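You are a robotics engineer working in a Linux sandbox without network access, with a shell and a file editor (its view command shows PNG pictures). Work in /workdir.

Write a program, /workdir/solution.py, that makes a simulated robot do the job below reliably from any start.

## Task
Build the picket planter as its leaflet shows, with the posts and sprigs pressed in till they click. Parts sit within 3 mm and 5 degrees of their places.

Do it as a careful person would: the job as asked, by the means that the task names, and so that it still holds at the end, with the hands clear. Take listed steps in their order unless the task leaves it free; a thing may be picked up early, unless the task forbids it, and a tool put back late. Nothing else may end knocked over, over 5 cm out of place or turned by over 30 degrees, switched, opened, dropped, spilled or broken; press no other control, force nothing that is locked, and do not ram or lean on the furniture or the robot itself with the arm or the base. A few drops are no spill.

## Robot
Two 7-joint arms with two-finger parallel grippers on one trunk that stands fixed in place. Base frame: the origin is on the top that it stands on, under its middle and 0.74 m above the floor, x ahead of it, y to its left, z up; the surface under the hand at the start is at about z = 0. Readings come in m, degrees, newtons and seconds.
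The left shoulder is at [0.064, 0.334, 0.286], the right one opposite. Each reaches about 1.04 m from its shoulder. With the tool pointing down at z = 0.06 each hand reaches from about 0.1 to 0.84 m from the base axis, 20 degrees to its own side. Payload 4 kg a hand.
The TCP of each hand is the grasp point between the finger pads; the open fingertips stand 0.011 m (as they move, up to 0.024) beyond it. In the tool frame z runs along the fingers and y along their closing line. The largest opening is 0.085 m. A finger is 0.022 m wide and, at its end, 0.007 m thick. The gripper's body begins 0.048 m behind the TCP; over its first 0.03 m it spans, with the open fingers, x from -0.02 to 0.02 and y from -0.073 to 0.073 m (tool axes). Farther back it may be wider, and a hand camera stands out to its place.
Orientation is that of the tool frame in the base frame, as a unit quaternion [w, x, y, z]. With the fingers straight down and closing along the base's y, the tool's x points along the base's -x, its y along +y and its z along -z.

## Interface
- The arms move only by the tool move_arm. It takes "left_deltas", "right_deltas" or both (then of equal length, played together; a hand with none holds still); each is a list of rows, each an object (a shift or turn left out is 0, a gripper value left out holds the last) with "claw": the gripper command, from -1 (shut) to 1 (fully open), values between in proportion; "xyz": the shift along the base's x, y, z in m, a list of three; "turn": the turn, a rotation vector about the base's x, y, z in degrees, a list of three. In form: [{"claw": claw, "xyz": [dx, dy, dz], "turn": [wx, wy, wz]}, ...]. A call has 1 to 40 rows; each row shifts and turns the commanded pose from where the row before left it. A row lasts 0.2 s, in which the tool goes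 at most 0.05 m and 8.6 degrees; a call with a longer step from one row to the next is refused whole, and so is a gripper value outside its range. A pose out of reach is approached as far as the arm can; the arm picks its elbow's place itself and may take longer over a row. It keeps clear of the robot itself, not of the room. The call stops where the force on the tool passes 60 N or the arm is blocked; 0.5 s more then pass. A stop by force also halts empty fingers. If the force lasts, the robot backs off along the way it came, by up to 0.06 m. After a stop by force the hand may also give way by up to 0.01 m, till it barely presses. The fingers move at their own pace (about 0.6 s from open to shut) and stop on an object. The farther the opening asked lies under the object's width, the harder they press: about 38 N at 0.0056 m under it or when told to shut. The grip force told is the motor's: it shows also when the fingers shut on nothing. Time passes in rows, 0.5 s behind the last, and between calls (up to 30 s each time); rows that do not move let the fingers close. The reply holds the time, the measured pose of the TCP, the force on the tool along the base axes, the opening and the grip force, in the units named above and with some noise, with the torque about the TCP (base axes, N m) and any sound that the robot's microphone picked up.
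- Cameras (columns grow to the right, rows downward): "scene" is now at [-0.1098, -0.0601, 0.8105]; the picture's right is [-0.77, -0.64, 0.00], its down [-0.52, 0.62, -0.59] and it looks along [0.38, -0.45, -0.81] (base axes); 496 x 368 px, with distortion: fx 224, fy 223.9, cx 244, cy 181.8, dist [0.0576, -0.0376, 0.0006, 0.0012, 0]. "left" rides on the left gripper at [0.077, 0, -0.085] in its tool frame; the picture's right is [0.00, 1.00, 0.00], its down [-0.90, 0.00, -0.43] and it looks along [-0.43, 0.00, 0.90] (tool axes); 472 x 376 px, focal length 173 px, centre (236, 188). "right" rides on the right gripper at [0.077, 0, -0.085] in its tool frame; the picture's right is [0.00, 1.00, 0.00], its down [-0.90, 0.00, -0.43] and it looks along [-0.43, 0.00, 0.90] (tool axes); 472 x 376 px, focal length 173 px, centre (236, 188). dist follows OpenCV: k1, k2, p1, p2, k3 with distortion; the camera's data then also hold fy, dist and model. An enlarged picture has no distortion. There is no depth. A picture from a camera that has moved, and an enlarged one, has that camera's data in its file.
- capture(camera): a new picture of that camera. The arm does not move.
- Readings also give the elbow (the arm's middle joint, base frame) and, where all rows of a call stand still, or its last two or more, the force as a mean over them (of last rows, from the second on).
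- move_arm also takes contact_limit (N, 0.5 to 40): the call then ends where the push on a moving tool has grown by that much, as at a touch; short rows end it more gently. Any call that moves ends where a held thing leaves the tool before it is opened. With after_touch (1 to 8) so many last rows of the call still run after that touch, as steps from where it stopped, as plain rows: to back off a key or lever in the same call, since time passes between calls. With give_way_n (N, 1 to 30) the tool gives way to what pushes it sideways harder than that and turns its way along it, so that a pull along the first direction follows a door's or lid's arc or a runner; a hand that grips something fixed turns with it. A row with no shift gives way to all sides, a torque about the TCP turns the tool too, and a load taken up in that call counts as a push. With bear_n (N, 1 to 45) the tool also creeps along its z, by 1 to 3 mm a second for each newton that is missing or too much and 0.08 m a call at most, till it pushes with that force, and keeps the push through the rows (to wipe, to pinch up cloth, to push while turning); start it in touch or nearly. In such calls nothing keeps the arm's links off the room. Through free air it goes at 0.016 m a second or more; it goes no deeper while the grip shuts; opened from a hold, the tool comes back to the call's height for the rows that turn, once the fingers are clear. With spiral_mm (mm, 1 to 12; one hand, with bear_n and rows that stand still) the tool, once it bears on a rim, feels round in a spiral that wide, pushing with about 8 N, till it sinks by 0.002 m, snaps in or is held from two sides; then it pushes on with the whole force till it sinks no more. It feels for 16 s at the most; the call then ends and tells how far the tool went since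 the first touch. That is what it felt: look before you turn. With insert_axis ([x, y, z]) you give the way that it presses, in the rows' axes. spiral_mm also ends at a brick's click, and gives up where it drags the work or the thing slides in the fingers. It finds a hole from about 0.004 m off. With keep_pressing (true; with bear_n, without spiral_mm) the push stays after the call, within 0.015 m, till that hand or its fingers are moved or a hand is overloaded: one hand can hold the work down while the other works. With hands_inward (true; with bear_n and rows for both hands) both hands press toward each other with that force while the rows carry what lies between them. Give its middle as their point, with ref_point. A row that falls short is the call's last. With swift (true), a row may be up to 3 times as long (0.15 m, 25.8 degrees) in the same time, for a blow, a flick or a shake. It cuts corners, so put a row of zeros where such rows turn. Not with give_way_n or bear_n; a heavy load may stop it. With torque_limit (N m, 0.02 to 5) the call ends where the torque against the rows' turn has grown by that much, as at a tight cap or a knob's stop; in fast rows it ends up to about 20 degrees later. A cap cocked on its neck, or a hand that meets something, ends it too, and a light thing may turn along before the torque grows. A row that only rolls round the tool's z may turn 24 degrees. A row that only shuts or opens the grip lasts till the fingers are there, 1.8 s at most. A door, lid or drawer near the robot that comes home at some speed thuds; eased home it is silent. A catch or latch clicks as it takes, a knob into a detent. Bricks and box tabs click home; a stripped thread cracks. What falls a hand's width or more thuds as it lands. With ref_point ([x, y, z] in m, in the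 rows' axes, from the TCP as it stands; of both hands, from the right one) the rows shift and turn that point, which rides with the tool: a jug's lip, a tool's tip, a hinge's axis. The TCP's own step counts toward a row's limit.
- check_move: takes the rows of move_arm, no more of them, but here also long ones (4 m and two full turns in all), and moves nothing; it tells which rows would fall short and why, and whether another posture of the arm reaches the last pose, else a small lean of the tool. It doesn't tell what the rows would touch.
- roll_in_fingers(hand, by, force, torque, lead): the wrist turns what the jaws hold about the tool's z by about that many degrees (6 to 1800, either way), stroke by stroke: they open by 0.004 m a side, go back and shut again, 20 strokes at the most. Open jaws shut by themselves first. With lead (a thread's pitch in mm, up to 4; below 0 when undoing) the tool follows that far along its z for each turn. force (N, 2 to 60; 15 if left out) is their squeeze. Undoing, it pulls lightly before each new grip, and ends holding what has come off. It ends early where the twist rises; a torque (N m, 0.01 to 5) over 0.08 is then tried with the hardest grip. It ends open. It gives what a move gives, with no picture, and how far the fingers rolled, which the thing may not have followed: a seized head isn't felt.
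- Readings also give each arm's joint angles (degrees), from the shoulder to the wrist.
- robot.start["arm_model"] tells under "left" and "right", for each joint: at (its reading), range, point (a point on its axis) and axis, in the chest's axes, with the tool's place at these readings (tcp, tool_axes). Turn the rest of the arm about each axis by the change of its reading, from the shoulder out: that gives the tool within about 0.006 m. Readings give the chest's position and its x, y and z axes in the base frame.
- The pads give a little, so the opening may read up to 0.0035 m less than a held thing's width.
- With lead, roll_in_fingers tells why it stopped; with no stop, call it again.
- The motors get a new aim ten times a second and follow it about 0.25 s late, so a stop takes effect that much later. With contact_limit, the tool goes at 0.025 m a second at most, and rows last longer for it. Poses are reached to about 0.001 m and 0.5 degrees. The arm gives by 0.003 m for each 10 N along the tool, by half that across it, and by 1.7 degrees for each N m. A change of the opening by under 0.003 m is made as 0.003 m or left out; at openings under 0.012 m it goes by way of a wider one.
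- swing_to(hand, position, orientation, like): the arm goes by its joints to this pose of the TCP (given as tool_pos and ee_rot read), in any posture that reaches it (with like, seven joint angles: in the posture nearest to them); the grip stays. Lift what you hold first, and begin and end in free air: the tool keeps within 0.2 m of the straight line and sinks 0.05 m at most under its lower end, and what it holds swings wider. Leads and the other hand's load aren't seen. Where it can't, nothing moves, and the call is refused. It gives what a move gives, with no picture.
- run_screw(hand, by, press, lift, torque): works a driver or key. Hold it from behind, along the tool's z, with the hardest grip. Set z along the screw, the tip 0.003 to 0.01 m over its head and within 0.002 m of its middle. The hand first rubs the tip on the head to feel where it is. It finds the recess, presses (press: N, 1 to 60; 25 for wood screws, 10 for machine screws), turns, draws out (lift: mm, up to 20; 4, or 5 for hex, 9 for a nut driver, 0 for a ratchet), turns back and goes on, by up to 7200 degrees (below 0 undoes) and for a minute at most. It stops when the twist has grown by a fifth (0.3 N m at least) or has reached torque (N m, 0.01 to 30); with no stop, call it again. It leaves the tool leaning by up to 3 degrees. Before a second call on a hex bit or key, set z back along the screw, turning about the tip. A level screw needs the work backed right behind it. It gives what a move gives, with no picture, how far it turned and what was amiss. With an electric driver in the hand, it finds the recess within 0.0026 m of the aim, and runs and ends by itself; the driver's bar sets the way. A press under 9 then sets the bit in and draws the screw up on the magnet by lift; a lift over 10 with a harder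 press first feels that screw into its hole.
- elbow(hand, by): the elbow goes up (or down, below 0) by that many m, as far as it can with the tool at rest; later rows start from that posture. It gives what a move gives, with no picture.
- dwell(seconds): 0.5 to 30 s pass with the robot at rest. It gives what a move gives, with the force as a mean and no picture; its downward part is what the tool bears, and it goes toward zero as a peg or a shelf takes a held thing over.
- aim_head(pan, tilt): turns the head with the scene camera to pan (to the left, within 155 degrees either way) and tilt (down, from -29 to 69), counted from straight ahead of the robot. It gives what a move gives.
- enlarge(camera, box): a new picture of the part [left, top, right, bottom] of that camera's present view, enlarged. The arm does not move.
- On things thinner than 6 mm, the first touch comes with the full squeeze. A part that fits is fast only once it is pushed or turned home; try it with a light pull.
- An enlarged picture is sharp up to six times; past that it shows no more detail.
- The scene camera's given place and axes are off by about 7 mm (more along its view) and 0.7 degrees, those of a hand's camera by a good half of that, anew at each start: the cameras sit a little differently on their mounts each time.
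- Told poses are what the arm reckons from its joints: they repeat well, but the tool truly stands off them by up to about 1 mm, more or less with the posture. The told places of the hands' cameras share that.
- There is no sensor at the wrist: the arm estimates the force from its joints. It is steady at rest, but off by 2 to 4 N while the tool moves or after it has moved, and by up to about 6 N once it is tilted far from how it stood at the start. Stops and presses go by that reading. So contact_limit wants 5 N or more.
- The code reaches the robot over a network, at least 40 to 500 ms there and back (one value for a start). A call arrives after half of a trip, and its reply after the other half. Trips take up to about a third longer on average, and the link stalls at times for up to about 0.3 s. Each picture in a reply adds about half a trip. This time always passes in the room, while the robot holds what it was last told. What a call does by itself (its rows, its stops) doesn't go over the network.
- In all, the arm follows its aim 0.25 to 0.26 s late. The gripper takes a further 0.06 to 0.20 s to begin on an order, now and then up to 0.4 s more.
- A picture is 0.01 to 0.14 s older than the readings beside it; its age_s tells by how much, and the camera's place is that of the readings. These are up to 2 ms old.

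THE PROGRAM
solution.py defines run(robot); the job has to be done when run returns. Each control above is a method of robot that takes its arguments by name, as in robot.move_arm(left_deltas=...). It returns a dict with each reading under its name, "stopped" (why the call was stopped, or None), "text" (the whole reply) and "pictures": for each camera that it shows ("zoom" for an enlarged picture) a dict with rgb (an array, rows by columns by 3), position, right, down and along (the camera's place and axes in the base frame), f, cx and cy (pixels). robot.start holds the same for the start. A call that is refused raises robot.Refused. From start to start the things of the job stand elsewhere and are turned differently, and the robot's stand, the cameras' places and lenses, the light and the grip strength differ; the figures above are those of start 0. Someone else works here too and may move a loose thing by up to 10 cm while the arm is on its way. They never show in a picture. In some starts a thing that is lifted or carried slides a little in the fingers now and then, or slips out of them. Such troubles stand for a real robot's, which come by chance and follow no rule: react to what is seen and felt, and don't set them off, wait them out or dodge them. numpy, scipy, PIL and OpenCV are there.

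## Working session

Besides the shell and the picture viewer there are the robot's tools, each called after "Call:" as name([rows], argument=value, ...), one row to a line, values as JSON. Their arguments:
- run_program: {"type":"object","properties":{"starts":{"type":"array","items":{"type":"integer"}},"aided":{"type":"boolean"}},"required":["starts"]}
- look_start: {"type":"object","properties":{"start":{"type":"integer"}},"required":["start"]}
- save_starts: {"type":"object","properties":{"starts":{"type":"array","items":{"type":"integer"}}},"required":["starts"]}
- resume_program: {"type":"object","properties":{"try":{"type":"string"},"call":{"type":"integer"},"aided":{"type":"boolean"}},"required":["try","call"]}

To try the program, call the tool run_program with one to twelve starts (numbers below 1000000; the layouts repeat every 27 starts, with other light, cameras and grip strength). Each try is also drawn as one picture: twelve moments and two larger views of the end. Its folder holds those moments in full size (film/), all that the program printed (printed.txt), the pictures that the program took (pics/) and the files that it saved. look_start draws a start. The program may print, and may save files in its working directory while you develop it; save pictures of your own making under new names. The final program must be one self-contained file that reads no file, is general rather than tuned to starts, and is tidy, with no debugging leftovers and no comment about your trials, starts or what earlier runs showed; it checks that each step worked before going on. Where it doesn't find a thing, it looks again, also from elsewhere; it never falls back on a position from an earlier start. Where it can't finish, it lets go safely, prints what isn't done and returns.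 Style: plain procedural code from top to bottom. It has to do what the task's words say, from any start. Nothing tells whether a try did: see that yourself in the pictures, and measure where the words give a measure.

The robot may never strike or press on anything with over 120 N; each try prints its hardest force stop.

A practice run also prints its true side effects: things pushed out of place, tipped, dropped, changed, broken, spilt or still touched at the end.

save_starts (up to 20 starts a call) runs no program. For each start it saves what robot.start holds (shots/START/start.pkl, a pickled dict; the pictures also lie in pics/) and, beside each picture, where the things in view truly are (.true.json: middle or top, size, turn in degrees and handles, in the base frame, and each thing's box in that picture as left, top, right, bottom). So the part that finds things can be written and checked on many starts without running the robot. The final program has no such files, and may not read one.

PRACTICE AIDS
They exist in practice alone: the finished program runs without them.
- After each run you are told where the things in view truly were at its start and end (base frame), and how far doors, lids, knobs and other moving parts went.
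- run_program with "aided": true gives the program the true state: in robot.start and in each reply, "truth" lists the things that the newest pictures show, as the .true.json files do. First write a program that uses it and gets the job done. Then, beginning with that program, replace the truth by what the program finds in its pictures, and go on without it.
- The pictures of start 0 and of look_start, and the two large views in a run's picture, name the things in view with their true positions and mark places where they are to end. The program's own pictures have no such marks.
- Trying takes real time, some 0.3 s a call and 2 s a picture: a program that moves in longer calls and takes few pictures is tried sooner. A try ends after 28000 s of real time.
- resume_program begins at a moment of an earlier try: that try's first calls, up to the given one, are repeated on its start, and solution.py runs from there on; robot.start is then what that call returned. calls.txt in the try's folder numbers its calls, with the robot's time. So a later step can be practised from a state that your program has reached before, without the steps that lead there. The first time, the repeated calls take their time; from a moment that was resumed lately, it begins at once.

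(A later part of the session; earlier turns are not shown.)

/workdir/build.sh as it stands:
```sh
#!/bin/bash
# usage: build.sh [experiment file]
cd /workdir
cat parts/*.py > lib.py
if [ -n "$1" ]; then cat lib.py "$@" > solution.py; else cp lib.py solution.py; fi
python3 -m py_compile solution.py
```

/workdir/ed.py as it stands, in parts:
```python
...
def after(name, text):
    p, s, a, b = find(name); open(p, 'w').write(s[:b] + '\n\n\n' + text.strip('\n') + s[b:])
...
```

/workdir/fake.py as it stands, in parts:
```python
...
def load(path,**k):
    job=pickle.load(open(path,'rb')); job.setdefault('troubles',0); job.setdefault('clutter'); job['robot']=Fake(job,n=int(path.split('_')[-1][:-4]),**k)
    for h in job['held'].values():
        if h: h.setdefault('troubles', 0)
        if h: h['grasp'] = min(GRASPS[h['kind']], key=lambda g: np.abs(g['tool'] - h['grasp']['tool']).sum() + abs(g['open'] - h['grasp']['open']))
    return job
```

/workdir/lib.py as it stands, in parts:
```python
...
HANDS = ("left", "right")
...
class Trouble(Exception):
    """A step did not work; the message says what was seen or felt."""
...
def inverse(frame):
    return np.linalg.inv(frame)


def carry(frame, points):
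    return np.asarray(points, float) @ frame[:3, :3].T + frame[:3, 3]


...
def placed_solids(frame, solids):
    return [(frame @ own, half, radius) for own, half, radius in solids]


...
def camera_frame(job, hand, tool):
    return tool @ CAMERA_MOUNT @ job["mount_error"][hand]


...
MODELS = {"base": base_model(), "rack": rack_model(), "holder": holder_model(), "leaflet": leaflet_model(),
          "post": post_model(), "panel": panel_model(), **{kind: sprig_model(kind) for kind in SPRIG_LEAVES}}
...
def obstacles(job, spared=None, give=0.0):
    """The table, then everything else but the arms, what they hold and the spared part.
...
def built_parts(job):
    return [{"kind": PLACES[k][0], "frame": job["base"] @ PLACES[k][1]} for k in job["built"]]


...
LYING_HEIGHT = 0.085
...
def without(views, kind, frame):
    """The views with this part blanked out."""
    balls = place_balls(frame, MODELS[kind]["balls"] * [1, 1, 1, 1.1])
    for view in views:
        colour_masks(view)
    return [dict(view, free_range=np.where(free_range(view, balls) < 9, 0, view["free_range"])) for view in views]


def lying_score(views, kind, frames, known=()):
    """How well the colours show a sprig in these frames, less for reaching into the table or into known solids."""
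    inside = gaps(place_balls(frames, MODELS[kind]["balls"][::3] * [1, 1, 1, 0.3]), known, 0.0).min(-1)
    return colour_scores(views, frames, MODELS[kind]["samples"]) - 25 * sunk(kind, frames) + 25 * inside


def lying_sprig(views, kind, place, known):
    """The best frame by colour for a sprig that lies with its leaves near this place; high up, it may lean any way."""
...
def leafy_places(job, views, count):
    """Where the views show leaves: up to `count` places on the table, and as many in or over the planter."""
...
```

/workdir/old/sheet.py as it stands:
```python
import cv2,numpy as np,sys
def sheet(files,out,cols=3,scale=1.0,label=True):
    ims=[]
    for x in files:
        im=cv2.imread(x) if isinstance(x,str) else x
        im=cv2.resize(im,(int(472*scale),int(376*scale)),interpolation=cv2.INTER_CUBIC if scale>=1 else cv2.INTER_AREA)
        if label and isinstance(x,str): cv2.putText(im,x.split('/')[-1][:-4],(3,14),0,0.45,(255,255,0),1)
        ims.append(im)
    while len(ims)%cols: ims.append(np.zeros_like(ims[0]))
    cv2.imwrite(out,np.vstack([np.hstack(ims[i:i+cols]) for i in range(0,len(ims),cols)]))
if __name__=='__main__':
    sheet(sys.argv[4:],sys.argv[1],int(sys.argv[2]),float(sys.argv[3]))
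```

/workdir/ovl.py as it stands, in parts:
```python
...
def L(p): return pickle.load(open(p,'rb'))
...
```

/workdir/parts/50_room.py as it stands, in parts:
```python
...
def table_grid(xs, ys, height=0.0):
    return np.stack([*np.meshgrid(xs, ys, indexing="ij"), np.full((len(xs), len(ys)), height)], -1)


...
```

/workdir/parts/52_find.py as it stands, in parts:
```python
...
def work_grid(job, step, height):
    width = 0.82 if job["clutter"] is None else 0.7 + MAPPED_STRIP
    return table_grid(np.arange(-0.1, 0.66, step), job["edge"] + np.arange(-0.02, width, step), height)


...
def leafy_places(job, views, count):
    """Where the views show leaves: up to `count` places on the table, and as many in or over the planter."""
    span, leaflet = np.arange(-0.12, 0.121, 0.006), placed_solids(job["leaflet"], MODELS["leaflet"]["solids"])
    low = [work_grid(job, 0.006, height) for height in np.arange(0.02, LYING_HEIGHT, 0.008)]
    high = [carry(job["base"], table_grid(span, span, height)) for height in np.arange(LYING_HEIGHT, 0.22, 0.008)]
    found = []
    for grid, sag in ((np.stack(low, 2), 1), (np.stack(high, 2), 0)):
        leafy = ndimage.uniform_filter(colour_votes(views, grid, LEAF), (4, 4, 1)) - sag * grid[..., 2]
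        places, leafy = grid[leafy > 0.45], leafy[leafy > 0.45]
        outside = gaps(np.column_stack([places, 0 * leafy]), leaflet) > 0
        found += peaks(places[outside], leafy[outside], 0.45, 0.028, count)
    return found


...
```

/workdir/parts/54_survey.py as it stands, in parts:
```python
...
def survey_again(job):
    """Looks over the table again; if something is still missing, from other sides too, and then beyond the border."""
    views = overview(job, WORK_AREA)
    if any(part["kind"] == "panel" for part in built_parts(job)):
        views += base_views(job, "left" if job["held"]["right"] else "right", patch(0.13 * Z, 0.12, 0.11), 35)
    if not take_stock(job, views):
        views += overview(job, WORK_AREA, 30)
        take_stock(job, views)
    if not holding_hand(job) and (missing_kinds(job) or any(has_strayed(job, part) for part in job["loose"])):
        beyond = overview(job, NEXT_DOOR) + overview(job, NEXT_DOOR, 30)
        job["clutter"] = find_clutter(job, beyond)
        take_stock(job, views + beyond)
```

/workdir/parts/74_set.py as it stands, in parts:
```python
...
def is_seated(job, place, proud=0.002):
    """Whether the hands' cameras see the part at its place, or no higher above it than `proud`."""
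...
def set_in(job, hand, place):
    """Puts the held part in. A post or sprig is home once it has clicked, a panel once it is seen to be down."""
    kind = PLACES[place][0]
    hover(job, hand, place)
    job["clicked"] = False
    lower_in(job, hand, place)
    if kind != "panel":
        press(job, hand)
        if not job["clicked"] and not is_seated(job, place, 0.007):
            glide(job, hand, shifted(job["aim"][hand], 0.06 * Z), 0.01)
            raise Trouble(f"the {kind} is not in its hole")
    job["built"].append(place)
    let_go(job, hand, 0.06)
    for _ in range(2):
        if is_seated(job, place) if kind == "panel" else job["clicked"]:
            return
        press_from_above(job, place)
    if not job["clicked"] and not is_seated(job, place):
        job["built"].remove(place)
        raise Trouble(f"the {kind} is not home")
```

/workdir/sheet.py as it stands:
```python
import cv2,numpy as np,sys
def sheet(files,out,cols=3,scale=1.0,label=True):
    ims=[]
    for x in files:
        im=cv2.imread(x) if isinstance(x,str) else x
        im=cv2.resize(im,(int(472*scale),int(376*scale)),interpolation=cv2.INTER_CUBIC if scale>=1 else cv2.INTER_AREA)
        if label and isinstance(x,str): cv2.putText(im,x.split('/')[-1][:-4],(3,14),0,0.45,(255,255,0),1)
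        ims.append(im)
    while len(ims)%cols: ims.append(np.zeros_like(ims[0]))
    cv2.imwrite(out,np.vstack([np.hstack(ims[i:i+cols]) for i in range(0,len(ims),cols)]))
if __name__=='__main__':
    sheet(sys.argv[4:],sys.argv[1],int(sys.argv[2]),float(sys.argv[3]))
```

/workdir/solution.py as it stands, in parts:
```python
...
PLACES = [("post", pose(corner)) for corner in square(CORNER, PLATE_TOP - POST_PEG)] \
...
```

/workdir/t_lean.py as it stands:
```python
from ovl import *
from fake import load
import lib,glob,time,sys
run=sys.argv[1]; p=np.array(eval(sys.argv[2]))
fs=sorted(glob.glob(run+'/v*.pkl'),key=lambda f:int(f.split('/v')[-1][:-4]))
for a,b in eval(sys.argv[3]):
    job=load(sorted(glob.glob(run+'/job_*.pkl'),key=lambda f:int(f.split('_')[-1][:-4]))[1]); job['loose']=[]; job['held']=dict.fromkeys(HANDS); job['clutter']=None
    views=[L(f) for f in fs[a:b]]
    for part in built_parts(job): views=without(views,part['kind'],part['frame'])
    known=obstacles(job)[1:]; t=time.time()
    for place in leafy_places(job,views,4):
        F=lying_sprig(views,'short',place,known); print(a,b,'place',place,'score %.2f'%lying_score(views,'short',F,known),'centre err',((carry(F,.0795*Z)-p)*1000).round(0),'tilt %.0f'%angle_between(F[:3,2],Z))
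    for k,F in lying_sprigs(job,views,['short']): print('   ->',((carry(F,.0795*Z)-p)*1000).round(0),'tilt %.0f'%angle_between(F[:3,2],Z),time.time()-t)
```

```bash
cd /workdir && ls runs | tail -30; for r in runs/040* runs/041* runs/043* runs/046*; do echo $r; ls $r | tr '\n' ' ' | cut -c1-900; echo; done; cat exp/dev.py; cat exp/e45.py; cat tmp/spot.txt
```

```text
034_start34
034_start40
034_start43
034_start49
034_start51
034_start52
034_start72
035_start40
036_start40
037_start40
038_start40
039_start40
040_start40
041_start40
042_start40
043_start40
044_start100
044_start101
044_start102
044_start103
044_start104
044_start105
044_start106
044_start107
044_start108
044_start109
044_start110
044_start111
045_start40
046_start40
runs/040_start40
calls.txt film film.png job_54.pkl job_6.pkl job_64.pkl job_89.pkl pics printed.txt solution.py swings.pkl v10.pkl v12.pkl v14.pkl v16.pkl v18.pkl v20.pkl v22.pkl v25.pkl v27.pkl v29.pkl v32.pkl v34.pkl v39.pkl v41.pkl v44.pkl v46.pkl v48.pkl v50.pkl v52.pkl v54.pkl v56.pkl v59.pkl v70.pkl v71.pkl v74.pkl v75.pkl v91.pkl 

runs/041_start40
calls.txt film film.png job_53.pkl job_6.pkl job_63.pkl job_86.pkl pics printed.txt solution.py swings.pkl v10.pkl v12.pkl v14.pkl v16.pkl v18.pkl v20.pkl v22.pkl v25.pkl v27.pkl v29.pkl v32.pkl v34.pkl v39.pkl v41.pkl v43.pkl v45.pkl v47.pkl v49.pkl v51.pkl v53.pkl v55.pkl v58.pkl v68.pkl v69.pkl v72.pkl v73.pkl v89.pkl 

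runs/043_start40
calls.txt film film.png job_51.pkl job_6.pkl job_62.pkl job_76.pkl job_96.pkl pics printed.txt solution.py swings.pkl v11.pkl v13.pkl v15.pkl v17.pkl v19.pkl v21.pkl v23.pkl v25.pkl v27.pkl v29.pkl v31.pkl v33.pkl v37.pkl v39.pkl v41.pkl v43.pkl v45.pkl v47.pkl v49.pkl v51.pkl v53.pkl v57.pkl v70.pkl v71.pkl v80.pkl v81.pkl v84.pkl v85.pkl v98.pkl 

runs/046_start40
calls.txt film film.png job_30.pkl job_40.pkl job_5.pkl job_66.pkl pics printed.txt solution.py swings.pkl v10.pkl v12.pkl v14.pkl v16.pkl v18.pkl v20.pkl v22.pkl v24.pkl v30.pkl v35.pkl v49.pkl v50.pkl v53.pkl v54.pkl v71.pkl 



# ======== development harness
import pickle, time, os, sys, traceback
np.set_printoptions(precision=4, suppress=True, linewidth=200)
class Spy:
    def __init__(s, robot, calls=0):
        s.r = robot; s.calls = calls; s.start = robot.start; s.Refused = robot.Refused; s.truth = robot.start.get('truth', []); s.spent = {}; s.t = 0
    def __getattr__(s, k):
        f = getattr(s.r, k)
        def g(**a):
            s.calls += 1; t = time.time()
            if k == 'swing_to':
                rd = JOB['job']['readings']; entry = dict(n=s.calls, hand=a['hand'], start=np.array(rd[a['hand'] + '_joint angles']), like=np.array(a['like']), other=np.array(rd[OTHER[a['hand']] + '_joint angles']), end=None); SWINGS.append(entry)
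            try: r = f(**a)
            except s.Refused as e:
                print('   #%d %s REFUSED %s' % (s.calls, k, e), *([entry['start'].round(0), entry['like'].round(0)] if k == 'swing_to' else [])); raise
            finally: s.spent[k] = s.spent.get(k, 0) + time.time() - t
            if k == 'swing_to':
                entry.update(end=np.array(r[a['hand'] + '_joint angles']), stopped=r.get('stopped'), dt=r['time'] - s.t, text=r['text'][:300])
                if np.abs(entry['end'] - entry['like']).max() > 12: print('   #%d OFF' % s.calls, a['hand'], entry['start'].round(0), entry['like'].round(0), entry['end'].round(0))
            s.last = r; s.t = r.get('time', s.t)
            if r.get('pictures') and 'truth' in r: s.truth = r['truth']
            snd = r.get('heard')
            if r.get('stopped') or snd: print('   #%d %s t=%.0f stopped=%s %s' % (s.calls, k, s.t, (r.get('stopped') or '-').replace('the force on the tool changed by as much as was asked', 'touch').split('; the commanded')[0], snd or ''))
            return r
        return g
def snapshot(job, tag=''):
    name = 'job_%d.pkl' % job['robot'].calls
    pickle.dump({k: v for k, v in job.items() if k != 'robot'}, open(name, 'wb'))
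def restore(robot, path):
    job = pickle.load(open(path, 'rb')); job.setdefault('troubles', 0); job.setdefault('clutter'); job['robot'] = Spy(robot, int(path.split('_')[-1][:-4])); JOB['job'] = job
    for h in job['held'].values():
        if h: h.setdefault('troubles', 0)
        if h: h['grasp'] = min(GRASPS[h['kind']], key=lambda g: np.abs(g['tool'] - h['grasp']['tool']).sum() + abs(g['open'] - h['grasp']['open']))
    return job
def state(job, h):
    r = job['readings']; return '%s %s op %.4f gf %.0f F %s M %s' % (h, r[h+'_tool_pos'], r[h+'_opening'], r[h+'_grasp_force'], r[h+'_contact_force'], r[h+'_moment'])
def keep(view, name):
    pickle.dump(dict({k: v for k, v in view.items() if k not in ('colours', 'slopes', 'edge_distance')}, truth=JOB['job']['robot'].truth), open(name + '.pkl', 'wb'))
def fr(F):
    if F is None: return 'None'
    return '%s %s' % ((F[:3, 3] * 1000).round(1), Rotation.from_matrix(F[:3, :3]).as_euler('ZYX', degrees=True).round(1))
JOB = {}; SWINGS = []
CENTRE = {'tall': .0985, 'short': .0795, 'blossom': .0825, 'post': .0525, 'panel': .049, 'base': 0.026}
def truth_of(kind, F):
    c = carry(F, [0, 0, CENTRE[kind]])
    T = [t for t in JOB['job']['robot'].truth if kind in t['name']]
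    if not T: return ''
    t = min(T, key=lambda t: np.linalg.norm(c - t['centre']))
    return 'err %s tilt %s/%.0f' % ((1000 * (c - t['centre'])).round(1), t['tilt'], angle_between(F[:3, 2], Z))
def lean_of(g): return int(round(np.degrees(np.arctan2(-g['tool'][0,2],-g['tool'][2,2]))))
def opt(o): return '%s%s%d/%d' % (o['hand'][0].upper(), o['grasp']['zone'][0], lean_of(o['grasp']), 1000 * o['grasp']['open'])
def trace():
    g = globals(); T0 = time.time()
    def now(): r = JOB['job']['robot']; return '#%d t=%.0f real=%.0f' % (r.calls, r.t, time.time() - T0)
    def wrap(name, after=None, before=None):
        f = g[name]
        def w(*a, **k):
            if before: before(*a, **k)
            t = time.time(); r = f(*a, **k); JOB.setdefault('spent', {}); JOB['spent'][name] = JOB['spent'].get(name, 0) + time.time() - t
            if after: after(r, *a, **k)
            return r
        g[name] = w
    nj = g['new_job']
    def new(robot):
        JOB['job'] = nj(Spy(robot)); return JOB['job']
    g['new_job'] = new
    wrap('close_up', lambda v, job, *a, **k: keep(v, 'v%d' % job['robot'].calls))
    wrap('refit', lambda r, job, part, views, *a, **k: print('  refit #%d' % JOB['job']['robot'].calls, part['kind'], fr(part['frame']), '%.2f' % r, truth_of(part['kind'], part['frame'])))
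    wrap('fit_shape', lambda r, *a, **k: JOB.update(share=r[1]))
    wrap('fit_part', lambda r, *a, **k: JOB.update(share=r[1]))
    wrap('fit_share', lambda r, *a, **k: print('  one view %.2f' % r))
    mg = g['measure_grip']; wrap('creep', lambda r, job, hand, T: print('   creep', ((tool_pose(job, hand) - T)[:3, 3] * 1000).round(1), rotation_between(T[:3, :3], tool_pose(job, hand)[:3, :3]).round(2)))
    def measure(job, hand, views, *a):
        g0 = job['held'][hand]['grip']; r = mg(job, hand, views, *a); h = job['held'][hand]
        print('  grip #%d' % job['robot'].calls, fr(following(h['kind'], np.eye(4), inverse(g0) @ h['grip'])), '%s share %.2f op %.4f' % (r, JOB['shares'].pop() if JOB.get('shares') else 0, opening(job, hand)), truth_of(h['kind'], held_frame(job, hand)))
        return r
    g['measure_grip'] = measure
    def sighted(ok, job, hand, place, *a, **k):
        r = home_pose(job, hand, place); print('  aim', fr(job['base']), 'to go', ((r - tool_pose(job, hand))[:3, 3] * 1000).round(1), rotation_between(tool_pose(job, hand)[:3, :3], r[:3, :3]).round(1))
    wrap('sight_part', sighted)
    wrap('fit_held', lambda r, job, h, v, slack: JOB.update(shares=[max([r[1]] + (JOB.get('shares', []) if slack > 1 else []))]))
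    wrap('next_step', before=lambda job: snapshot(job))
    wrap('pick_up', before=lambda job, o: print('PICK', now(), o['part']['kind'], opt(o), 'cost %.1f give %.3f' % (o['cost'], o['give']), fr(o['frame'])))
    wrap('pass_over', before=lambda job, h, gr: print('PASS', now(), opt({'hand': OTHER[h], 'grasp': gr})))
    wrap('set_in', before=lambda job, h, p: print('SET', now(), p, opt(dict(job['held'][h], hand=h))))
    wrap('feel_for_hole', lambda r, job, h: print('  spiral', job['robot'].last['text'].split('since the first touch')[-1][:30]))
    wrap('is_seated', lambda r, job, p, *a: print('  seated', r, '%.2f' % JOB['share'], truth_of(PLACES[p][0], job['base'] @ PLACES[p][1])))
    ls = g['least_squares']
    def lsq(*a, **k):
        r = ls(*a, **k); print('  calib', len(r.fun), 'max res %.1f' % np.abs(r.fun).max()); return r
    g['least_squares'] = lsq
    wrap('seek_in_fingers', before=lambda job, h: print('  SEEK'))
    wrap('lay_down', before=lambda job, h: print('LAY', now(), h))
    wrap('press_from_above', before=lambda job, p: print('PRESS', now(), p))
    wrap('recover', before=lambda job: (snapshot(job), print('RECOVER', now(), state(job, 'left'), state(job, 'right'))))
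    def stock(r, job, *a):
        print('STOCK', now(), 'base', fr(job['base']), 'rack', fr(job['rack']), 'holder', fr(job['holder']), 'edge %.3f' % job['edge'], 'missing', missing_kinds(job))
        for p in job['loose']:
            if 'slot' not in p: print('     ', p['kind'], fr(p['frame']))
    wrap('take_stock', stock); wrap('first_survey', stock)
    for name in ('find_way', 'outlooks', 'choose_pick', 'plan_pass', 'place_options', 'make_view', 'rate_postures', 'find_edges', 'climb'): wrap(name)
def summary():
    pickle.dump(SWINGS, open('swings.pkl', 'wb'))
    job = JOB['job']; r = job['robot']
    print('TIMES robot', {k: round(v) for k, v in r.spent.items()}, 'own', {k: round(v) for k, v in JOB['spent'].items()})
    if r.truth:
        try:
            look_at(job, 'right', patch(carry(job['base'], 0.08 * Z), 0.13), 0.36, slant=20); park(job, 'right')
            print('TRUE base', truth_of('base', job['base']), [truth_of(p['kind'], p['frame']) for p in built_parts(job)])
        except Trouble as e: print(e)
    print('END built', len(job['built']), 'calls', r.calls, 't %.0f' % r.t)
_run = run
def run(robot):
    trace()
    try: _run(robot)
    finally: snapshot(JOB['job']); summary()
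def fresh(robot, path):
    job = restore(robot, path); job['robot'].calls = 0
    job['readings'] = {k: v for k, v in robot.start.items() if k.startswith(HANDS)}; job['aim'] = {h: tool_pose(job, h) for h in HANDS}
    return job
def which(robot):
    import glob
    for p in glob.glob('/workdir/shots/*/start.pkl'):
        s = pickle.load(open(p, 'rb'))
        if np.allclose(s['pictures']['scene']['along'], robot.start['pictures']['scene']['along'], atol=0.004) and np.allclose(s['right_tool_pos'], robot.start['right_tool_pos'], atol=0.002): return int(p.split('/')[-2])

def run(robot):
    trace()
    shift, spin = eval(open('/workdir/tmp/spot.txt').read())
    job = fresh(robot, '/workdir/runs/034_start40/job_637.pkl')
    hand = holding_hand(job); tool = tool_pose(job, hand)
    glide(job, hand, shifted(tool, shift[2] * Z))
    glide(job, hand, pose(tool[:3, 3] + shift, turn(spin, 1) @ tool[:3, :3]))
    set_fingers(job, hand, 0.06); glide(job, hand, shifted(job['aim'][hand], 0.08 * Z)); set_fingers(job, hand, 0)
    job['troubles'] = 7
    try:
        attempt(job, recover); build(job); leave_off(job)
    finally: snapshot(job); summary()
(0,0,0.01),(0,0,0)
```

```bash
cd /workdir && cat runs/046*/printed.txt | cut -c1-220 | head -150; cat ovl.py
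```

```text
RECOVER #5 t=1615 real=7 left [0.2376, -0.0338, 0.3832] op 0.0000 gf 21 F [0.6, -0.6, 0.7] M [0.28, -0.12, -0.23] right [0.3222, -0.329, 0.6652] op 0.0227 gf 0 F [0.9, -4.8, 1.5] M [0.78, 0.17, 0.66]
STOCK #30 t=1680 real=133 base [172.9 -67.9   0. ] [91.5  0.   0. ] rack [351.7 131.    0. ] [1.7 0.  0. ] holder [ 315.2 -259.9    0. ] [-0.  0.  0.] edge -0.433 missing []
      short [230.7 -29.2  52.6] [-115.2   11.5    4.3]
PICK #30 t=1680 real=136 short Lt-12/45 cost 3.5 give 0.000 [230.7 -29.2  52.6] [-115.2   11.5    4.3]
  refit #35 short [232.2 -29.4  54.2] [-115.2   11.6    4.6] 0.54 err [0.6 0.  1.9] tilt 13/12
  one view 0.53
SET #40 t=1734 real=190 14 Lt-12/45
  grip #50 [-2.5  4.  -0.9] [0.1 1.8 2. ] True share 0.58 op 0.0316 err [0.1 0.5 0.6] tilt 3/3
  aim [173.8 -68.2   0. ] [91.4  0.   0. ] to go [-17.4 -11.7 -99. ] [ 1.5 -2.2  0. ]
  grip #54 [-1.2 -0.7  0.4] [-0.   0.5 -0.4] True share 0.45 op 0.0316 err [-0.   0.2  1.2] tilt 1/1
  aim [173.7 -68.6   0. ] [91.7  0.   0. ] to go [  0.   -0.6 -29.8] [ 0.8  0.2 -0. ]
   creep [ 0.1 -0.8  0.4] [ 0.02 -0.    0.06]
   creep [ 0.6  0.7 -0.3] [ 0.02 -0.    0.06]
   #57 move_arm t=1801 stopped=stopped in row 18 (left hand): touch snap
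   #62 OFF right [ 62.   6.  72. 128. -39.  80.  69.] [ 35.  -1.  24. 112. -45.  87.  76.] [ 51.  -2.  40. 112. -44.  86.  75.]
TIMES robot {'move_arm': 78, 'swing_to': 138, 'enlarge': 8} own {'find_way': 1, 'rate_postures': 3, 'outlooks': 2, 'make_view': 1, 'close_up': 9, 'climb': 1, 'find_edges': 0, 'fit_shape': 82, 'fit_part': 2, 'take_stock':
TRUE base err [ 0.7 -0.6  0. ] tilt 0/0 ['err [ 1.8  0.5 -0. ] tilt 0/0', 'err [ 0.6  0.4 -0. ] tilt 0/0', 'err [ 0.6 -0.7 -0. ] tilt 0/0', 'err [ 1.8 -0.7 -0. ] tilt 0/0', 'err [-0.3 -0.7 -0.5] tilt 0/0', 'err [ 0.8  0.
END built 15 calls 74 t 1834
from lib import *
import pickle
from sheet import sheet
np.set_printoptions(precision=3,suppress=True,linewidth=200)
def L(p): return pickle.load(open(p,'rb'))
def draw(v,items=(),scale=1):
    im=(255*(v['rgb'][:,:,::-1]/255.)**0.8).astype('u1').copy()
    im=cv2.resize(im,None,fx=scale,fy=scale,interpolation=cv2.INTER_CUBIC)
    for shape,F,col in items:
        e=visible_edges(shape,F,v,spacing=3)
        for p in project(v,carry(F,e[:,:3])): cv2.circle(im,tuple(int(x) for x in (p+.5)*scale),0 if scale<1.5 else 1,col,-1)
    return im
def tool_of(job,v): return v['told']@inverse(CAMERA_MOUNT)
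```

```bash
cd /workdir && ./build.sh && cp final_044.py solution.py && cat > t_ghost.py <<'EOF'
from ovl import *
from fake import load
import lib,glob,time,sys
def ghosts(run,a,b,real=True):
    fs=sorted(glob.glob(run+'/v*.pkl'),key=lambda f:int(f.split('/v')[-1][:-4]))
    js=sorted(glob.glob(run+'/job_*.pkl'),key=lambda f:int(f.split('_')[-1][:-4]))
    job=load(js[1]); job['held']=dict.fromkeys(HANDS); job['clutter']=None
    views=[L(f) for f in fs[a:b]]
    for part in built_parts(job)+[p for p in job['loose']]: views=without(views,part['kind'],part['frame'])
    known=obstacles(job)[1:]
    pl=leafy_places(job,views,4)
    print(run,a,b,'built',len(job['built']),'loose',len(job['loose']),'places',len(pl))
    for place in pl:
        s=[]
        for kind in ('short','blossom','tall'):
            F=lying_sprig(views,kind,place,known); s.append('%s %.2f'%(kind,lying_score(views,kind,F,known)))
        print('    ',carry(inverse(job['base']),place).round(3),s)
run=sys.argv[1]
for a,b in eval(sys.argv[2]): ghosts(run,a,b)
EOF
(python3 t_ghost.py runs/046_start40 "[(0,6),(0,9)]" > tmp/g1.txt 2>&1 &
python3 t_ghost.py runs/040_start40 "[(0,6),(0,12)]" > tmp/g2.txt 2>&1 &
python3 t_ghost.py runs/041_start40 "[(0,6),(0,12),(0,20)]" > tmp/g3.txt 2>&1 &
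python3 t_ghost.py runs/043_start40 "[(0,6),(0,12)]" > tmp/g4.txt 2>&1 & wait); cat tmp/g[1-4].txt
```

```text
runs/046_start40 0 6 built 14 loose 1 places 0
runs/046_start40 0 9 built 14 loose 1 places 0
runs/040_start40 0 6 built 14 loose 1 places 0
runs/040_start40 0 12 built 14 loose 1 places 0
runs/041_start40 0 6 built 14 loose 1 places 0
runs/041_start40 0 12 built 14 loose 1 places 0
runs/041_start40 0 20 built 14 loose 1 places 0
runs/043_start40 0 6 built 14 loose 1 places 0
runs/043_start40 0 12 built 14 loose 1 places 0
```

```bash
cd /workdir && cat > t_ghost2.py <<'EOF'
from ovl import *
from fake import load
import lib,glob,time,sys
from multiprocessing import Pool
def one(run):
    try:
        fs=sorted(glob.glob(run+'/v*.pkl'),key=lambda f:int(f.split('/v')[-1][:-4]))
        js=sorted(glob.glob(run+'/job_*.pkl'),key=lambda f:int(f.split('_')[-1][:-4]))
        job=load(js[0]); job['held']=dict.fromkeys(HANDS); job['clutter']=None
        views=[L(f) for f in fs[:6]]
        for v in views: v['frame']=v['told']@job['mount_error'][v['camera']]
        for part in [p for p in job['loose'] if 'slot' in p]: views=without(views,part['kind'],part['frame'])
        pl=leafy_places(job,views,14); known=obstacles(dict(job,loose=[p for p in job['loose'] if 'slot' in p]))[1:]
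        out=[]
        for place in pl:
            if place[2]>=LYING_HEIGHT:
                out.append((carry(inverse(job['base']),place).round(3),['%.2f'%lying_score(views,k,lying_sprig(views,k,place,known),known) for k in ('short','blossom')]))
        return run,len(pl),out
    except Exception as e: return run,repr(e)
runs=sorted(glob.glob('runs/034_*')+glob.glob('runs/029_*')+glob.glob('runs/028_*'))
with Pool(4) as p:
    for r in p.imap(one,runs): print(r,flush=True)
EOF
nproc; time python3 t_ghost2.py
```

```text
2
('runs/028_start1', 19, [(array([ 0.006, -0.102,  0.181]), ['0.58', '0.46']), (array([ 0.012, -0.096,  0.213]), ['0.54', '0.52']), (array([-0.012, -0.12 ,  0.085]), ['0.65', '0.49']), (array([-0.084, -0.036,  0.213]), ['0.35', '0.51']), (array([ 0.006, -0.12 ,  0.149]), ['0.42', '0.42'])])
('runs/028_start19', 25, [(array([-0.006,  0.06 ,  0.173]), ['0.70', '0.57']), (array([0.006, 0.042, 0.213]), ['0.60', '0.58']), (array([-0.012,  0.078,  0.149]), ['0.70', '0.58']), (array([-0.12 ,  0.024,  0.093]), ['0.43', '0.48']), (array([-0.03 , -0.012,  0.213]), ['0.44', '0.49']), (array([-0.12 ,  0.054,  0.189]), ['0.50', '0.55']), (array([-0.12 , -0.06 ,  0.149]), ['0.44', '0.44']), (array([-0.06 , -0.006,  0.133]), ['0.32', '0.59']), (array([-0.042, -0.012,  0.181]), ['0.43', '0.55']), (array([-0.12 , -0.006,  0.093]), ['0.43', '0.50'])])
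('runs/028_start21', 18, [(array([-0.066,  0.084,  0.165]), ['0.41', '0.56']), (array([-0.042,  0.102,  0.205]), ['0.59', '0.57']), (array([ 0.108, -0.072,  0.197]), ['0.34', '0.53']), (array([-0.06 ,  0.108,  0.181]), ['0.44', '0.59'])])
('runs/028_start23', 15, [(array([ 0.036, -0.096,  0.213]), ['0.36', '0.60'])])
('runs/028_start26', 17, [(array([ 0.018, -0.096,  0.205]), ['0.44', '0.54']), (array([ 0.012, -0.12 ,  0.181]), ['0.41', '0.47']), (array([ 0.06 , -0.048,  0.173]), ['0.38', '0.45'])])
('runs/028_start3', 15, [(array([-0.06 ,  0.072,  0.213]), ['0.62', '0.49'])])
('runs/028_start4', 18, [(array([-0.06 ,  0.09 ,  0.181]), ['0.51', '0.53']), (array([-0.048,  0.072,  0.213]), ['0.47', '0.64']), (array([-0.072,  0.102,  0.157]), ['0.45', '0.51']), (array([-0.078,  0.12 ,  0.125]), ['0.42', '0.43'])])
('runs/028_start6', 16, [(array([ 0.12 , -0.006,  0.181]), ['0.45', '0.36']), (array([ 0.12 , -0.012,  0.213]), ['0.59', '0.36'])])
('runs/029_start29', 17, [(array([-0.036,  0.06 ,  0.213]), ['0.43', '0.47']), (array([-0.084,  0.036,  0.157]), ['0.36', '0.46']), (array([-0.12 , -0.06 ,  0.205]), ['0.51', '0.46'])])
('runs/029_start32', 23, [(array([0.03 , 0.12 , 0.197]), ['0.44', '0.53']), (array([ 0.066, -0.084,  0.213]), ['0.58', '0.48']), (array([ 0.072, -0.09 ,  0.181]), ['0.47', '0.53']), (array([ 0.084, -0.102,  0.117]), ['0.49', '0.49']), (array([ 0.09 , -0.12 ,  0.093]), ['0.64', '0.49']), (array([0.03 , 0.096, 0.213]), ['0.63', '0.48']), (array([0.072, 0.12 , 0.173]), ['0.46', '0.53']), (array([ 0.108, -0.084,  0.205]), ['0.39', '0.46']), (array([ 0.078, -0.096,  0.149]), ['0.51', '0.48'])])
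('runs/029_start35', 20, [(array([-0.12 , -0.12 ,  0.205]), ['0.61', '0.55']), (array([-0.12 , -0.096,  0.117]), ['0.66', '0.58']), (array([ 0.036, -0.084,  0.213]), ['0.46', '0.51']), (array([-0.102, -0.09 ,  0.093]), ['0.42', '0.51']), (array([-0.066, -0.12 ,  0.157]), ['0.43', '0.52']), (array([-0.12 , -0.12 ,  0.173]), ['0.59', '0.55'])])
('runs/029_start36', 18, [(array([ 0.06 , -0.102,  0.189]), ['0.62', '0.49']), (array([-0.006, -0.12 ,  0.213]), ['0.51', '0.49']), (array([ 0.06 , -0.108,  0.157]), ['0.56', '0.52']), (array([ 0.06 , -0.12 ,  0.125]), ['0.54', '0.43'])])
('runs/029_start37', 19, [(array([0.   , 0.12 , 0.205]), ['0.55', '0.61']), (array([ 0.012, -0.09 ,  0.197]), ['0.44', '0.57']), (array([-0.006,  0.12 ,  0.173]), ['0.55', '0.69']), (array([ 0.012, -0.102,  0.165]), ['0.47', '0.55']), (array([ 0.   , -0.108,  0.133]), ['0.35', '0.56'])])
('runs/029_start38', 19, [(array([-0.12 , -0.12 ,  0.197]), ['0.59', '0.58']), (array([-0.12 ,  0.   ,  0.189]), ['0.63', '0.64']), (array([-0.102,  0.006,  0.213]), ['0.69', '0.66']), (array([-0.12 , -0.096,  0.181]), ['0.46', '0.56']), (array([0.09 , 0.024, 0.213]), ['0.42', '0.43'])])
('runs/029_start39', 21, [(array([-0.054,  0.12 ,  0.181]), ['0.53', '0.46']), (array([ 0.054, -0.084,  0.181]), ['0.54', '0.52']), (array([-0.072,  0.108,  0.205]), ['0.63', '0.53']), (array([-0.03 ,  0.12 ,  0.197]), ['0.44', '0.43']), (array([ 0.054, -0.072,  0.213]), ['0.54', '0.52']), (array([0.048, 0.12 , 0.197]), ['0.32', '0.43']), (array([-0.09 ,  0.03 ,  0.189]), ['0.48', '0.44'])])
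('runs/029_start41', 15, [(array([0.12 , 0.12 , 0.213]), ['0.47', '0.52'])])
('runs/029_start42', 17, [(array([-0.054, -0.048,  0.213]), ['0.44', '0.48']), (array([-0.072, -0.066,  0.149]), ['0.48', '0.38']), (array([-0.06 , -0.06 ,  0.181]), ['0.44', '0.44'])])
('runs/029_start44', 15, [(array([-0.06 ,  0.06 ,  0.213]), ['0.47', '0.50'])])
('runs/029_start45', 17, [(array([ 0.   , -0.12 ,  0.189]), ['0.47', '0.53']), (array([ 0.006, -0.102,  0.213]), ['0.51', '0.52']), (array([-0.048, -0.12 ,  0.213]), ['0.48', '0.48'])])
('runs/029_start47', 17, [(array([0.09 , 0.   , 0.197]), ['0.52', '0.49']), (array([ 0.102, -0.102,  0.173]), ['0.37', '0.46']), (array([ 0.12 , -0.102,  0.149]), ['0.38', '0.38'])])
('runs/034_start27', 21, [(array([-0.006, -0.12 ,  0.165]), ['0.64', '0.56']), (array([-0.054,  0.09 ,  0.205]), ['0.50', '0.53']), (array([-0.012, -0.12 ,  0.197]), ['0.50', '0.54']), (array([-0.06 ,  0.108,  0.181]), ['0.46', '0.65']), (array([ 0.006, -0.102,  0.213]), ['0.67', '0.51']), (array([-0.078,  0.12 ,  0.157]), ['0.41', '0.63']), (array([-0.012, -0.12 ,  0.125]), ['0.51', '0.48'])])
('runs/034_start28', 20, [(array([0.03 , 0.12 , 0.205]), ['0.60', '0.56']), (array([ 0.018, -0.102,  0.189]), ['0.47', '0.54']), (array([-0.096, -0.036,  0.189]), ['0.34', '0.47']), (array([ 0.   , -0.12 ,  0.141]), ['0.54', '0.45']), (array([ 0.006, -0.12 ,  0.109]), ['0.47', '0.43']), (array([ 0.018, -0.12 ,  0.165]), ['0.42', '0.54'])])
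('runs/034_start30', 14, [])
('runs/034_start31', 17, [(array([-0.048,  0.084,  0.197]), ['0.50', '0.63']), (array([-0.06 ,  0.096,  0.173]), ['0.42', '0.58']), (array([-0.066,  0.114,  0.141]), ['0.32', '0.51'])])
('runs/034_start33', 17, [(array([0.114, 0.   , 0.205]), ['0.55', '0.57']), (array([0.12 , 0.   , 0.173]), ['0.56', '0.46']), (array([ 0.096, -0.12 ,  0.189]), ['0.33', '0.51'])])
('runs/034_start34', 24, [(array([-0.12 ,  0.078,  0.197]), ['0.55', '0.53']), (array([-0.03 ,  0.102,  0.213]), ['0.54', '0.50']), (array([-0.006,  0.066,  0.189]), ['0.52', '0.48']), (array([-0.066,  0.096,  0.117]), ['0.52', '0.49']), (array([-0.084,  0.09 ,  0.141]), ['0.53', '0.44']), (array([-0.102,  0.084,  0.173]), ['0.53', '0.44']), (array([0.006, 0.054, 0.213]), ['0.42', '0.46']), (array([-0.042,  0.102,  0.085]), ['0.56', '0.53']), (array([-0.018, -0.12 ,  0.213]), ['0.34', '0.39']), (array([-0.036,  0.12 ,  0.189]), ['0.55', '0.49'])])
('runs/034_start40', 17, [(array([-0.042, -0.03 ,  0.213]), ['0.38', '0.60']), (array([0.006, 0.06 , 0.213]), ['0.40', '0.49']), (array([-0.12 , -0.006,  0.173]), ['0.26', '0.37'])])
('runs/034_start43', 23, [(array([-0.072,  0.084,  0.205]), ['0.52', '0.55']), (array([-0.036,  0.108,  0.149]), ['0.49', '0.51']), (array([-0.048,  0.096,  0.173]), ['0.49', '0.51']), (array([-0.024,  0.12 ,  0.125]), ['0.42', '0.35']), (array([0.054, 0.078, 0.213]), ['0.40', '0.44']), (array([ 0.036, -0.078,  0.213]), ['0.51', '0.49']), (array([-0.006,  0.12 ,  0.101]), ['0.47', '0.44']), (array([ 0.066, -0.018,  0.181]), ['0.36', '0.40']), (array([0.078, 0.   , 0.205]), ['0.36', '0.41'])])
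('runs/034_start49', 19, [(array([ 0.024, -0.084,  0.213]), ['0.48', '0.54']), (array([-0.12 ,  0.102,  0.173]), ['0.54', '0.51']), (array([-0.12 ,  0.114,  0.133]), ['0.53', '0.39']), (array([-0.03 , -0.12 ,  0.213]), ['0.47', '0.49']), (array([-0.018,  0.096,  0.189]), ['0.36', '0.45'])])
('runs/034_start51', 20, [(array([-0.006,  0.108,  0.205]), ['0.50', '0.49']), (array([-0.018,  0.114,  0.173]), ['0.35', '0.45']), (array([-0.12 ,  0.12 ,  0.101]), ['0.36', '0.52']), (array([-0.084, -0.06 ,  0.213]), ['0.42', '0.49']), (array([-0.12 ,  0.096,  0.125]), ['0.40', '0.47']), (array([-0.06 ,  0.12 ,  0.085]), ['0.49', '0.48'])])
('runs/034_start52', 20, [(array([ 0.024, -0.12 ,  0.205]), ['0.55', '0.60']), (array([-0.006, -0.072,  0.213]), ['0.52', '0.55']), (array([ 0.03 , -0.12 ,  0.173]), ['0.60', '0.54']), (array([-0.12 ,  0.12 ,  0.213]), ['0.53', '0.50']), (array([ 0.036, -0.096,  0.213]), ['0.54', '0.58']), (array([-0.018, -0.084,  0.173]), ['0.53', '0.45'])])
('runs/034_start72', 20, [(array([-0.066,  0.096,  0.189]), ['0.51', '0.60']), (array([ 0.   , -0.12 ,  0.189]), ['0.45', '0.53']), (array([-0.054,  0.084,  0.213]), ['0.45', '0.57']), (array([ 0.006, -0.102,  0.213]), ['0.51', '0.54']), (array([-0.054, -0.12 ,  0.213]), ['0.46', '0.46']), (array([-0.078,  0.108,  0.165]), ['0.48', '0.47'])])
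real	0m18.267s
user	0m34.113s
sys	0m0.994s
```

```bash
cd /workdir && grep -n "def built_parts" -A6 parts/*.py && cat ed.py && python3 - <<'EOF'
import re
def sub(path, a, b):
    s=open(path).read(); assert s.count(a)==1,(path,a,s.count(a)); open(path,'w').write(s.replace(a,b))
sub('parts/52_find.py','''    """Where the views show leaves: up to `count` places on the table, and as many in or over the planter."""
    span, leaflet = np.arange(-0.12, 0.121, 0.006), placed_solids(job["leaflet"], MODELS["leaflet"]["solids"])
    low = [work_grid(job, 0.006, height) for height in np.arange(0.02, LYING_HEIGHT, 0.008)]
    high = [carry(job["base"], table_grid(span, span, height)) for height in np.arange(LYING_HEIGHT, 0.22, 0.008)]
    found = []
    for grid, sag in ((np.stack(low, 2), 1), (np.stack(high, 2), 0)):
''','''    """Where the views show leaves: up to `count` places on the table, and as many in or over a fenced planter."""
    span, leaflet = np.arange(-0.12, 0.121, 0.006), placed_solids(job["leaflet"], MODELS["leaflet"]["solids"])
    low = [work_grid(job, 0.006, height) for height in np.arange(0.02, LYING_HEIGHT, 0.008)]
    high = [carry(job["base"], table_grid(span, span, height)) for height in np.arange(LYING_HEIGHT, 0.22, 0.008)]
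    found = []
    for grid, sag in [(np.stack(low, 2), 1)] + [(np.stack(high, 2), 0)] * is_fenced(job):
''')
sub('parts/54_survey.py','''    if any(part["kind"] == "panel" for part in built_parts(job)):
''','''    if is_fenced(job):
''')
sub('parts/74_set.py','''    if not job["clicked"] and not is_seated(job, place):
        job["built"].remove(place)
        raise Trouble(f"the {kind} is not home")''','''    if not job["clicked"] and not is_seated(job, place):
        job["built"].remove(place)
        raise Trouble(f"the {kind} is not home")
    if not job["clicked"] and kind != "panel":
        print(f"The {kind} is seen to be home, but no click was heard.")''')
EOF
cat parts/50_room.py
```

```text
parts/50_room.py:66:def built_parts(job):
parts/50_room.py-67-    return [{"kind": PLACES[k][0], "frame": job["base"] @ PLACES[k][1]} for k in job["built"]]
parts/50_room.py-68-
parts/50_room.py-69-
parts/50_room.py-70-def but_for(job, place):
parts/50_room.py-71-    """The job as it would be without the part at this place."""
parts/50_room.py-72-    return dict(job, built=[other for other in job["built"] if other != place])
import glob
def find(name):
    for p in sorted(glob.glob('/workdir/parts/*.py')):
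        s = open(p).read(); a = s.find('\ndef %s(' % name)
        if a >= 0:
            b = s.find('\n\n\n', a + 1); b = len(s.rstrip('\n')) if b < 0 else b
            return p, s, a + 1, b
    raise KeyError(name)
def put(name, text):
    p, s, a, b = find(name); open(p, 'w').write(s[:a] + text.strip('\n') + s[b:])
def drop(name):
    p, s, a, b = find(name); open(p, 'w').write(s[:a] + s[b + 3:])
def after(name, text):
    p, s, a, b = find(name); open(p, 'w').write(s[:b] + '\n\n\n' + text.strip('\n') + s[b:])
def sub(old, new):
    hits = [p for p in sorted(glob.glob('/workdir/parts/*.py')) if old in open(p).read()]
    assert len(hits) == 1 and open(hits[0]).read().count(old) == 1, (old, hits)
    s = open(hits[0]).read(); open(hits[0], 'w').write(s.replace(old, new))


# ---------------------------------------------------------------- the room

POLE = [rod((0.0, 0, 0.06), (-0.14, 0, 0.78), 0.028), rod((-0.125, -0.02, 0.81), (-0.125, -0.02, 0.81), 0.11),
        slab((-0.08, -0.03, 0), (0.088, 0.03, 0.068)), rod((0, 0, 0), (0, 0, 0.01), 0.048)]
WALL_GAP = 0.012
MAPPED_STRIP = 0.25
PARKED = {"left": np.array([0.0, -28, 0, 75, 0, 85, 100]), "right": np.array([0.0, -28, 0, 75, 0, 85, -100])}


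def table_grid(xs, ys, height=0.0):
    return np.stack([*np.meshgrid(xs, ys, indexing="ij"), np.full((len(xs), len(ys)), height)], -1)


def is_wood(rgb):
    red, green, _ = tints(rgb)
    return (red > 0.11) & (red < 0.6) & (green > 0.17) & (red + green > 0.38)


def table_edge(view):
    """The y of the table's right edge, beside which the wall stands."""
    xs, ys = np.arange(-0.1, 0.72, 0.005), np.arange(0.0, -1.3, -0.005)
    wood = ndimage.binary_opening(is_wood(sample(view["rgb"], project(view, table_grid(xs, ys)))), np.ones((3, 3)))
    columns = np.flatnonzero(wood.sum(0) > 8)
    return ys[columns.max()] if len(columns) > 30 else None


def next_door(job):
    """Other people's things beyond the border: blocked off as a whole, but for the strip along it once it is mapped."""
    if job["clutter"] is None:
        start = job["leaflet"][1, 3] + 0.3
        solids = [slab((0.05, job["border"] + y, 0), (2, 2, top)) for y, top in ((0, 0.11), (0.12, 0.18))]
    else:
        start = job["border"] + MAPPED_STRIP
        solids = job["clutter"] + [slab((0.05, start, 0), (2, 2, 0.18))]
    return solids + [box(pose((0.52, start + 1, 0), turn(Y, 19)) @ pose((0.1, 0, 0.16)), (0.1, 1, 0.2))]


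def obstacles(job, spared=None, give=0.0):
    """The table, then everything else but the arms, what they hold and the spared part.

    Lying sprigs count as thinner by `give`."""
    solids = [slab((-1, -2, -1), (2, 2, 0)),
              slab((-2, -3, -1), (2, job["edge"] - WALL_GAP, 2)),
              slab((job["far"] + WALL_GAP, -2, -1), (2, 2, 2)),
              slab((-2, -3, -1), (2, job["edge"] - WALL_GAP / 2, 0.1))] + POLE
    if job["leaflet"] is None:
        return solids + [slab((-0.1, -2, 0), (2, 2, 0.225)), slab((0.57, -2, 0), (2, 2, 0.3))]
    solids += next_door(job)
    for name in ("base", "rack", "holder", "leaflet"):
        if job[name] is not None:
            solids += placed_solids(job[name], MODELS[name]["solids"])
    for part in job["loose"] + built_parts(job):
        if part is not spared:
            soft = give * (part["kind"] in SPRIG_LEAVES and not is_upright(part))
            solids += [(frame, half, radius - soft) for frame, half, radius in part_solids(part)]
    return solids


def keep_out(job):
    """The room that the finished planter takes."""
    return box(job["base"], (0.095, 0.095, 0.25))


def built_parts(job):
    return [{"kind": PLACES[k][0], "frame": job["base"] @ PLACES[k][1]} for k in job["built"]]


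def but_for(job, place):
    """The job as it would be without the part at this place."""
    return dict(job, built=[other for other in job["built"] if other != place])


def park(job, hand):
    if np.abs(joint_angles(job, hand) - PARKED[hand])[:6].max() > 5:
        swing(job, hand, [np.append(PARKED[hand][:6], np.clip(joint_angles(job, hand)[6], -150, 150))])


def joined_shape(name, parts):
    """A thing with the parts that stand in it (kinds and frames in its own frame) as one shape."""
    pieces, edges = list(MODELS[name]["shape"]["pieces"]), [MODELS[name]["shape"]["edges"]]
    for kind, frame in parts:
        shape = MODELS[kind]["shape"]
        pieces += placed_pieces(frame, shape["pieces"])
        if kind not in SPRIG_LEAVES:
            edges.append(np.hstack([carry(frame, shape["edges"][:, :3]), shape["edges"][:, 3:] @ frame[:3, :3].T]))
    return {"pieces": pieces, "edges": np.vstack(edges), "turned": []}


def planter_shape(job):
    return joined_shape("base", [PLACES[place] for place in job["built"]])
```

```bash
cd /workdir && python3 - <<'EOF'
from ed import *
after('built_parts','''def is_fenced(job):
    return any(PLACES[place][0] == "panel" for place in job["built"])''')
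EOF
./build.sh && awk 'length>120{print FILENAME": "FNR}' solution.py; python3 -m pyflakes solution.py 2>&1 | head; python3 - <<'EOF'
import ast,re
s=open('/workdir/solution.py').read(); t=ast.parse(s)
names=[n.name for n in t.body if isinstance(n,(ast.FunctionDef,ast.ClassDef))]
for n in t.body:
    if isinstance(n,ast.Assign):
        for x in n.targets:
            names+= [y.id for y in ast.walk(x) if isinstance(y,ast.Name)]
print([n for n in names if len(re.findall(r'\b'+n+r'\b',s))<2])
print([w for w in ('open(','pickle','truth','trial','start 0','debug','TODO') if w in s])
EOF
python3 t_lean.py runs/046_start40 "(0.2315,-0.0453,0.1313)" "[(0,9)]"; python3 t_ghost2.py | awk '{print $1,$2,$3}' | head -40; diff final_044.py solution.py
```

```text
python3.13: No module named pyflakes
[]
[]
0 9 place [ 0.134 -0.009  0.02 ] score 0.34 centre err [ -76.   41. -105.] tilt 84
0 9 place [ 0.146 -0.057  0.02 ] score 0.01 centre err [ -65.  -13. -122.] tilt 83
0 9 place [ 0.164 -0.051  0.06 ] score 0.49 centre err [-51.   6. -60.] tilt 94
0 9 place [ 0.176 -0.033  0.084] score 0.60 centre err [-64.  24. -48.] tilt 69
0 9 place [ 0.221 -0.055  0.165] score 0.79 centre err [-8.  5. -6.] tilt 16
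0 9 place [ 0.208 -0.043  0.133] score 0.76 centre err [ -8.   9. -13.] tilt 15
0 9 place [ 0.184 -0.038  0.117] score 0.52 centre err [-33.  13. -28.] tilt 44
0 9 place [ 0.172 -0.044  0.085] score 0.52 centre err [-48.   3. -38.] tilt 111
   -> [-13.   4.  -1.] tilt 12 3.1885499954223633
('runs/028_start1', 14, [])
('runs/028_start19', 14, [])
('runs/028_start21', 14, [])
('runs/028_start23', 14, [])
('runs/028_start26', 14, [])
('runs/028_start3', 14, [])
('runs/028_start4', 14, [])
('runs/028_start6', 14, [])
('runs/029_start29', 14, [])
('runs/029_start32', 14, [])
('runs/029_start35', 14, [])
('runs/029_start36', 14, [])
('runs/029_start37', 14, [])
('runs/029_start38', 14, [])
('runs/029_start39', 14, [])
('runs/029_start41', 14, [])
('runs/029_start42', 14, [])
('runs/029_start44', 14, [])
('runs/029_start45', 14, [])
('runs/029_start47', 14, [])
('runs/034_start27', 14, [])
('runs/034_start28', 14, [])
('runs/034_start30', 14, [])
('runs/034_start31', 14, [])
('runs/034_start33', 14, [])
('runs/034_start34', 14, [])
('runs/034_start40', 14, [])
('runs/034_start43', 14, [])
('runs/034_start49', 14, [])
('runs/034_start51', 14, [])
('runs/034_start52', 14, [])
('runs/034_start72', 14, [])
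1277a1278,1281
> def is_fenced(job):
>     return any(PLACES[place][0] == "panel" for place in job["built"])
> 
> 
1302a1307,1309
> LYING_HEIGHT = 0.085
> 
> 
1455,1457c1462,1464
<     """The best frame by colour for a sprig that lies with its leaves near this place."""
<     middle = MODELS[kind]["middle"]
<     ways = [turn(Z, a) @ turn(Y, tilt) for tilt in (70, 82, 91, 103) for a in range(0, 360, 7)]
---
>     """The best frame by colour for a sprig that lies with its leaves near this place; high up, it may lean any way."""
>     middle, tilts = MODELS[kind]["middle"], (70, 82, 91, 103) if place[2] < LYING_HEIGHT else range(6, 150, 12)
>     ways = [turn(Z, a) @ turn(Y, tilt) for tilt in tilts for a in range(0, 360, 7)]
1477,1481c1484,1494
<     grid = np.stack([work_grid(job, 0.006, height) for height in np.arange(0.02, 0.085, 0.008)], 2)
<     leafy = ndimage.uniform_filter(colour_votes(views, grid, LEAF), (4, 4, 1)) - grid[..., 2]
<     places, leafy = grid[leafy > 0.45], leafy[leafy > 0.45]
<     outside = gaps(np.column_stack([places, 0 * leafy]), placed_solids(job["leaflet"], MODELS["leaflet"]["solids"])) > 0
<     return peaks(places[outside], leafy[outside], 0.45, 0.028, count)
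---
>     """Where the views show leaves: up to `count` places on the table, and as many in or over a fenced planter."""
>     span, leaflet = np.arange(-0.12, 0.121, 0.006), placed_solids(job["leaflet"], MODELS["leaflet"]["solids"])
>     low = [work_grid(job, 0.006, height) for height in np.arange(0.02, LYING_HEIGHT, 0.008)]
>     high = [carry(job["base"], table_grid(span, span, height)) for height in np.arange(LYING_HEIGHT, 0.22, 0.008)]
>     found = []
>     for grid, sag in [(np.stack(low, 2), 1)] + [(np.stack(high, 2), 0)] * is_fenced(job):
>         leafy = ndimage.uniform_filter(colour_votes(views, grid, LEAF), (4, 4, 1)) - sag * grid[..., 2]
>         places, leafy = grid[leafy > 0.45], leafy[leafy > 0.45]
>         outside = gaps(np.column_stack([places, 0 * leafy]), leaflet) > 0
>         found += peaks(places[outside], leafy[outside], 0.45, 0.028, count)
>     return found
1658c1671,1673
< def base_views(job):
---
> def base_views(job, hand, points, slant):
>     """Pictures by one hand's camera, from three sides, of these points (in the base's frame)."""
>     park(job, OTHER[hand])
1660,1664c1675,1676
<     for hand in ("right", "left"):
<         park(job, OTHER[hand])
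<         for _ in range(3):
<             own = [view for view in views if view["camera"] == hand]
<             views.append(look_at(job, hand, patch(carry(job["base"], 0.04 * Z), 0.105), 0.33, unlike=own, slant=15))
---
>     for _ in range(3):
>         views.append(look_at(job, hand, carry(job["base"], points), 0.33, unlike=views, slant=slant))
1671c1683,1685
<     if job["base"] is None or not calibrate(job, base_views(job)):
---
>     if job["base"] is None:
>         return False
>     if not calibrate(job, [view for hand in HANDS[::-1] for view in base_views(job, hand, patch(0.04 * Z, 0.105), 15)]):
1770a1785,1786
>     if is_fenced(job):
>         views += base_views(job, "left" if job["held"]["right"] else "right", patch(0.13 * Z, 0.12, 0.11), 35)
2494a2511,2512
>     if not job["clicked"] and kind != "panel":
>         print(f"The {kind} is seen to be home, but no click was heard.")
```

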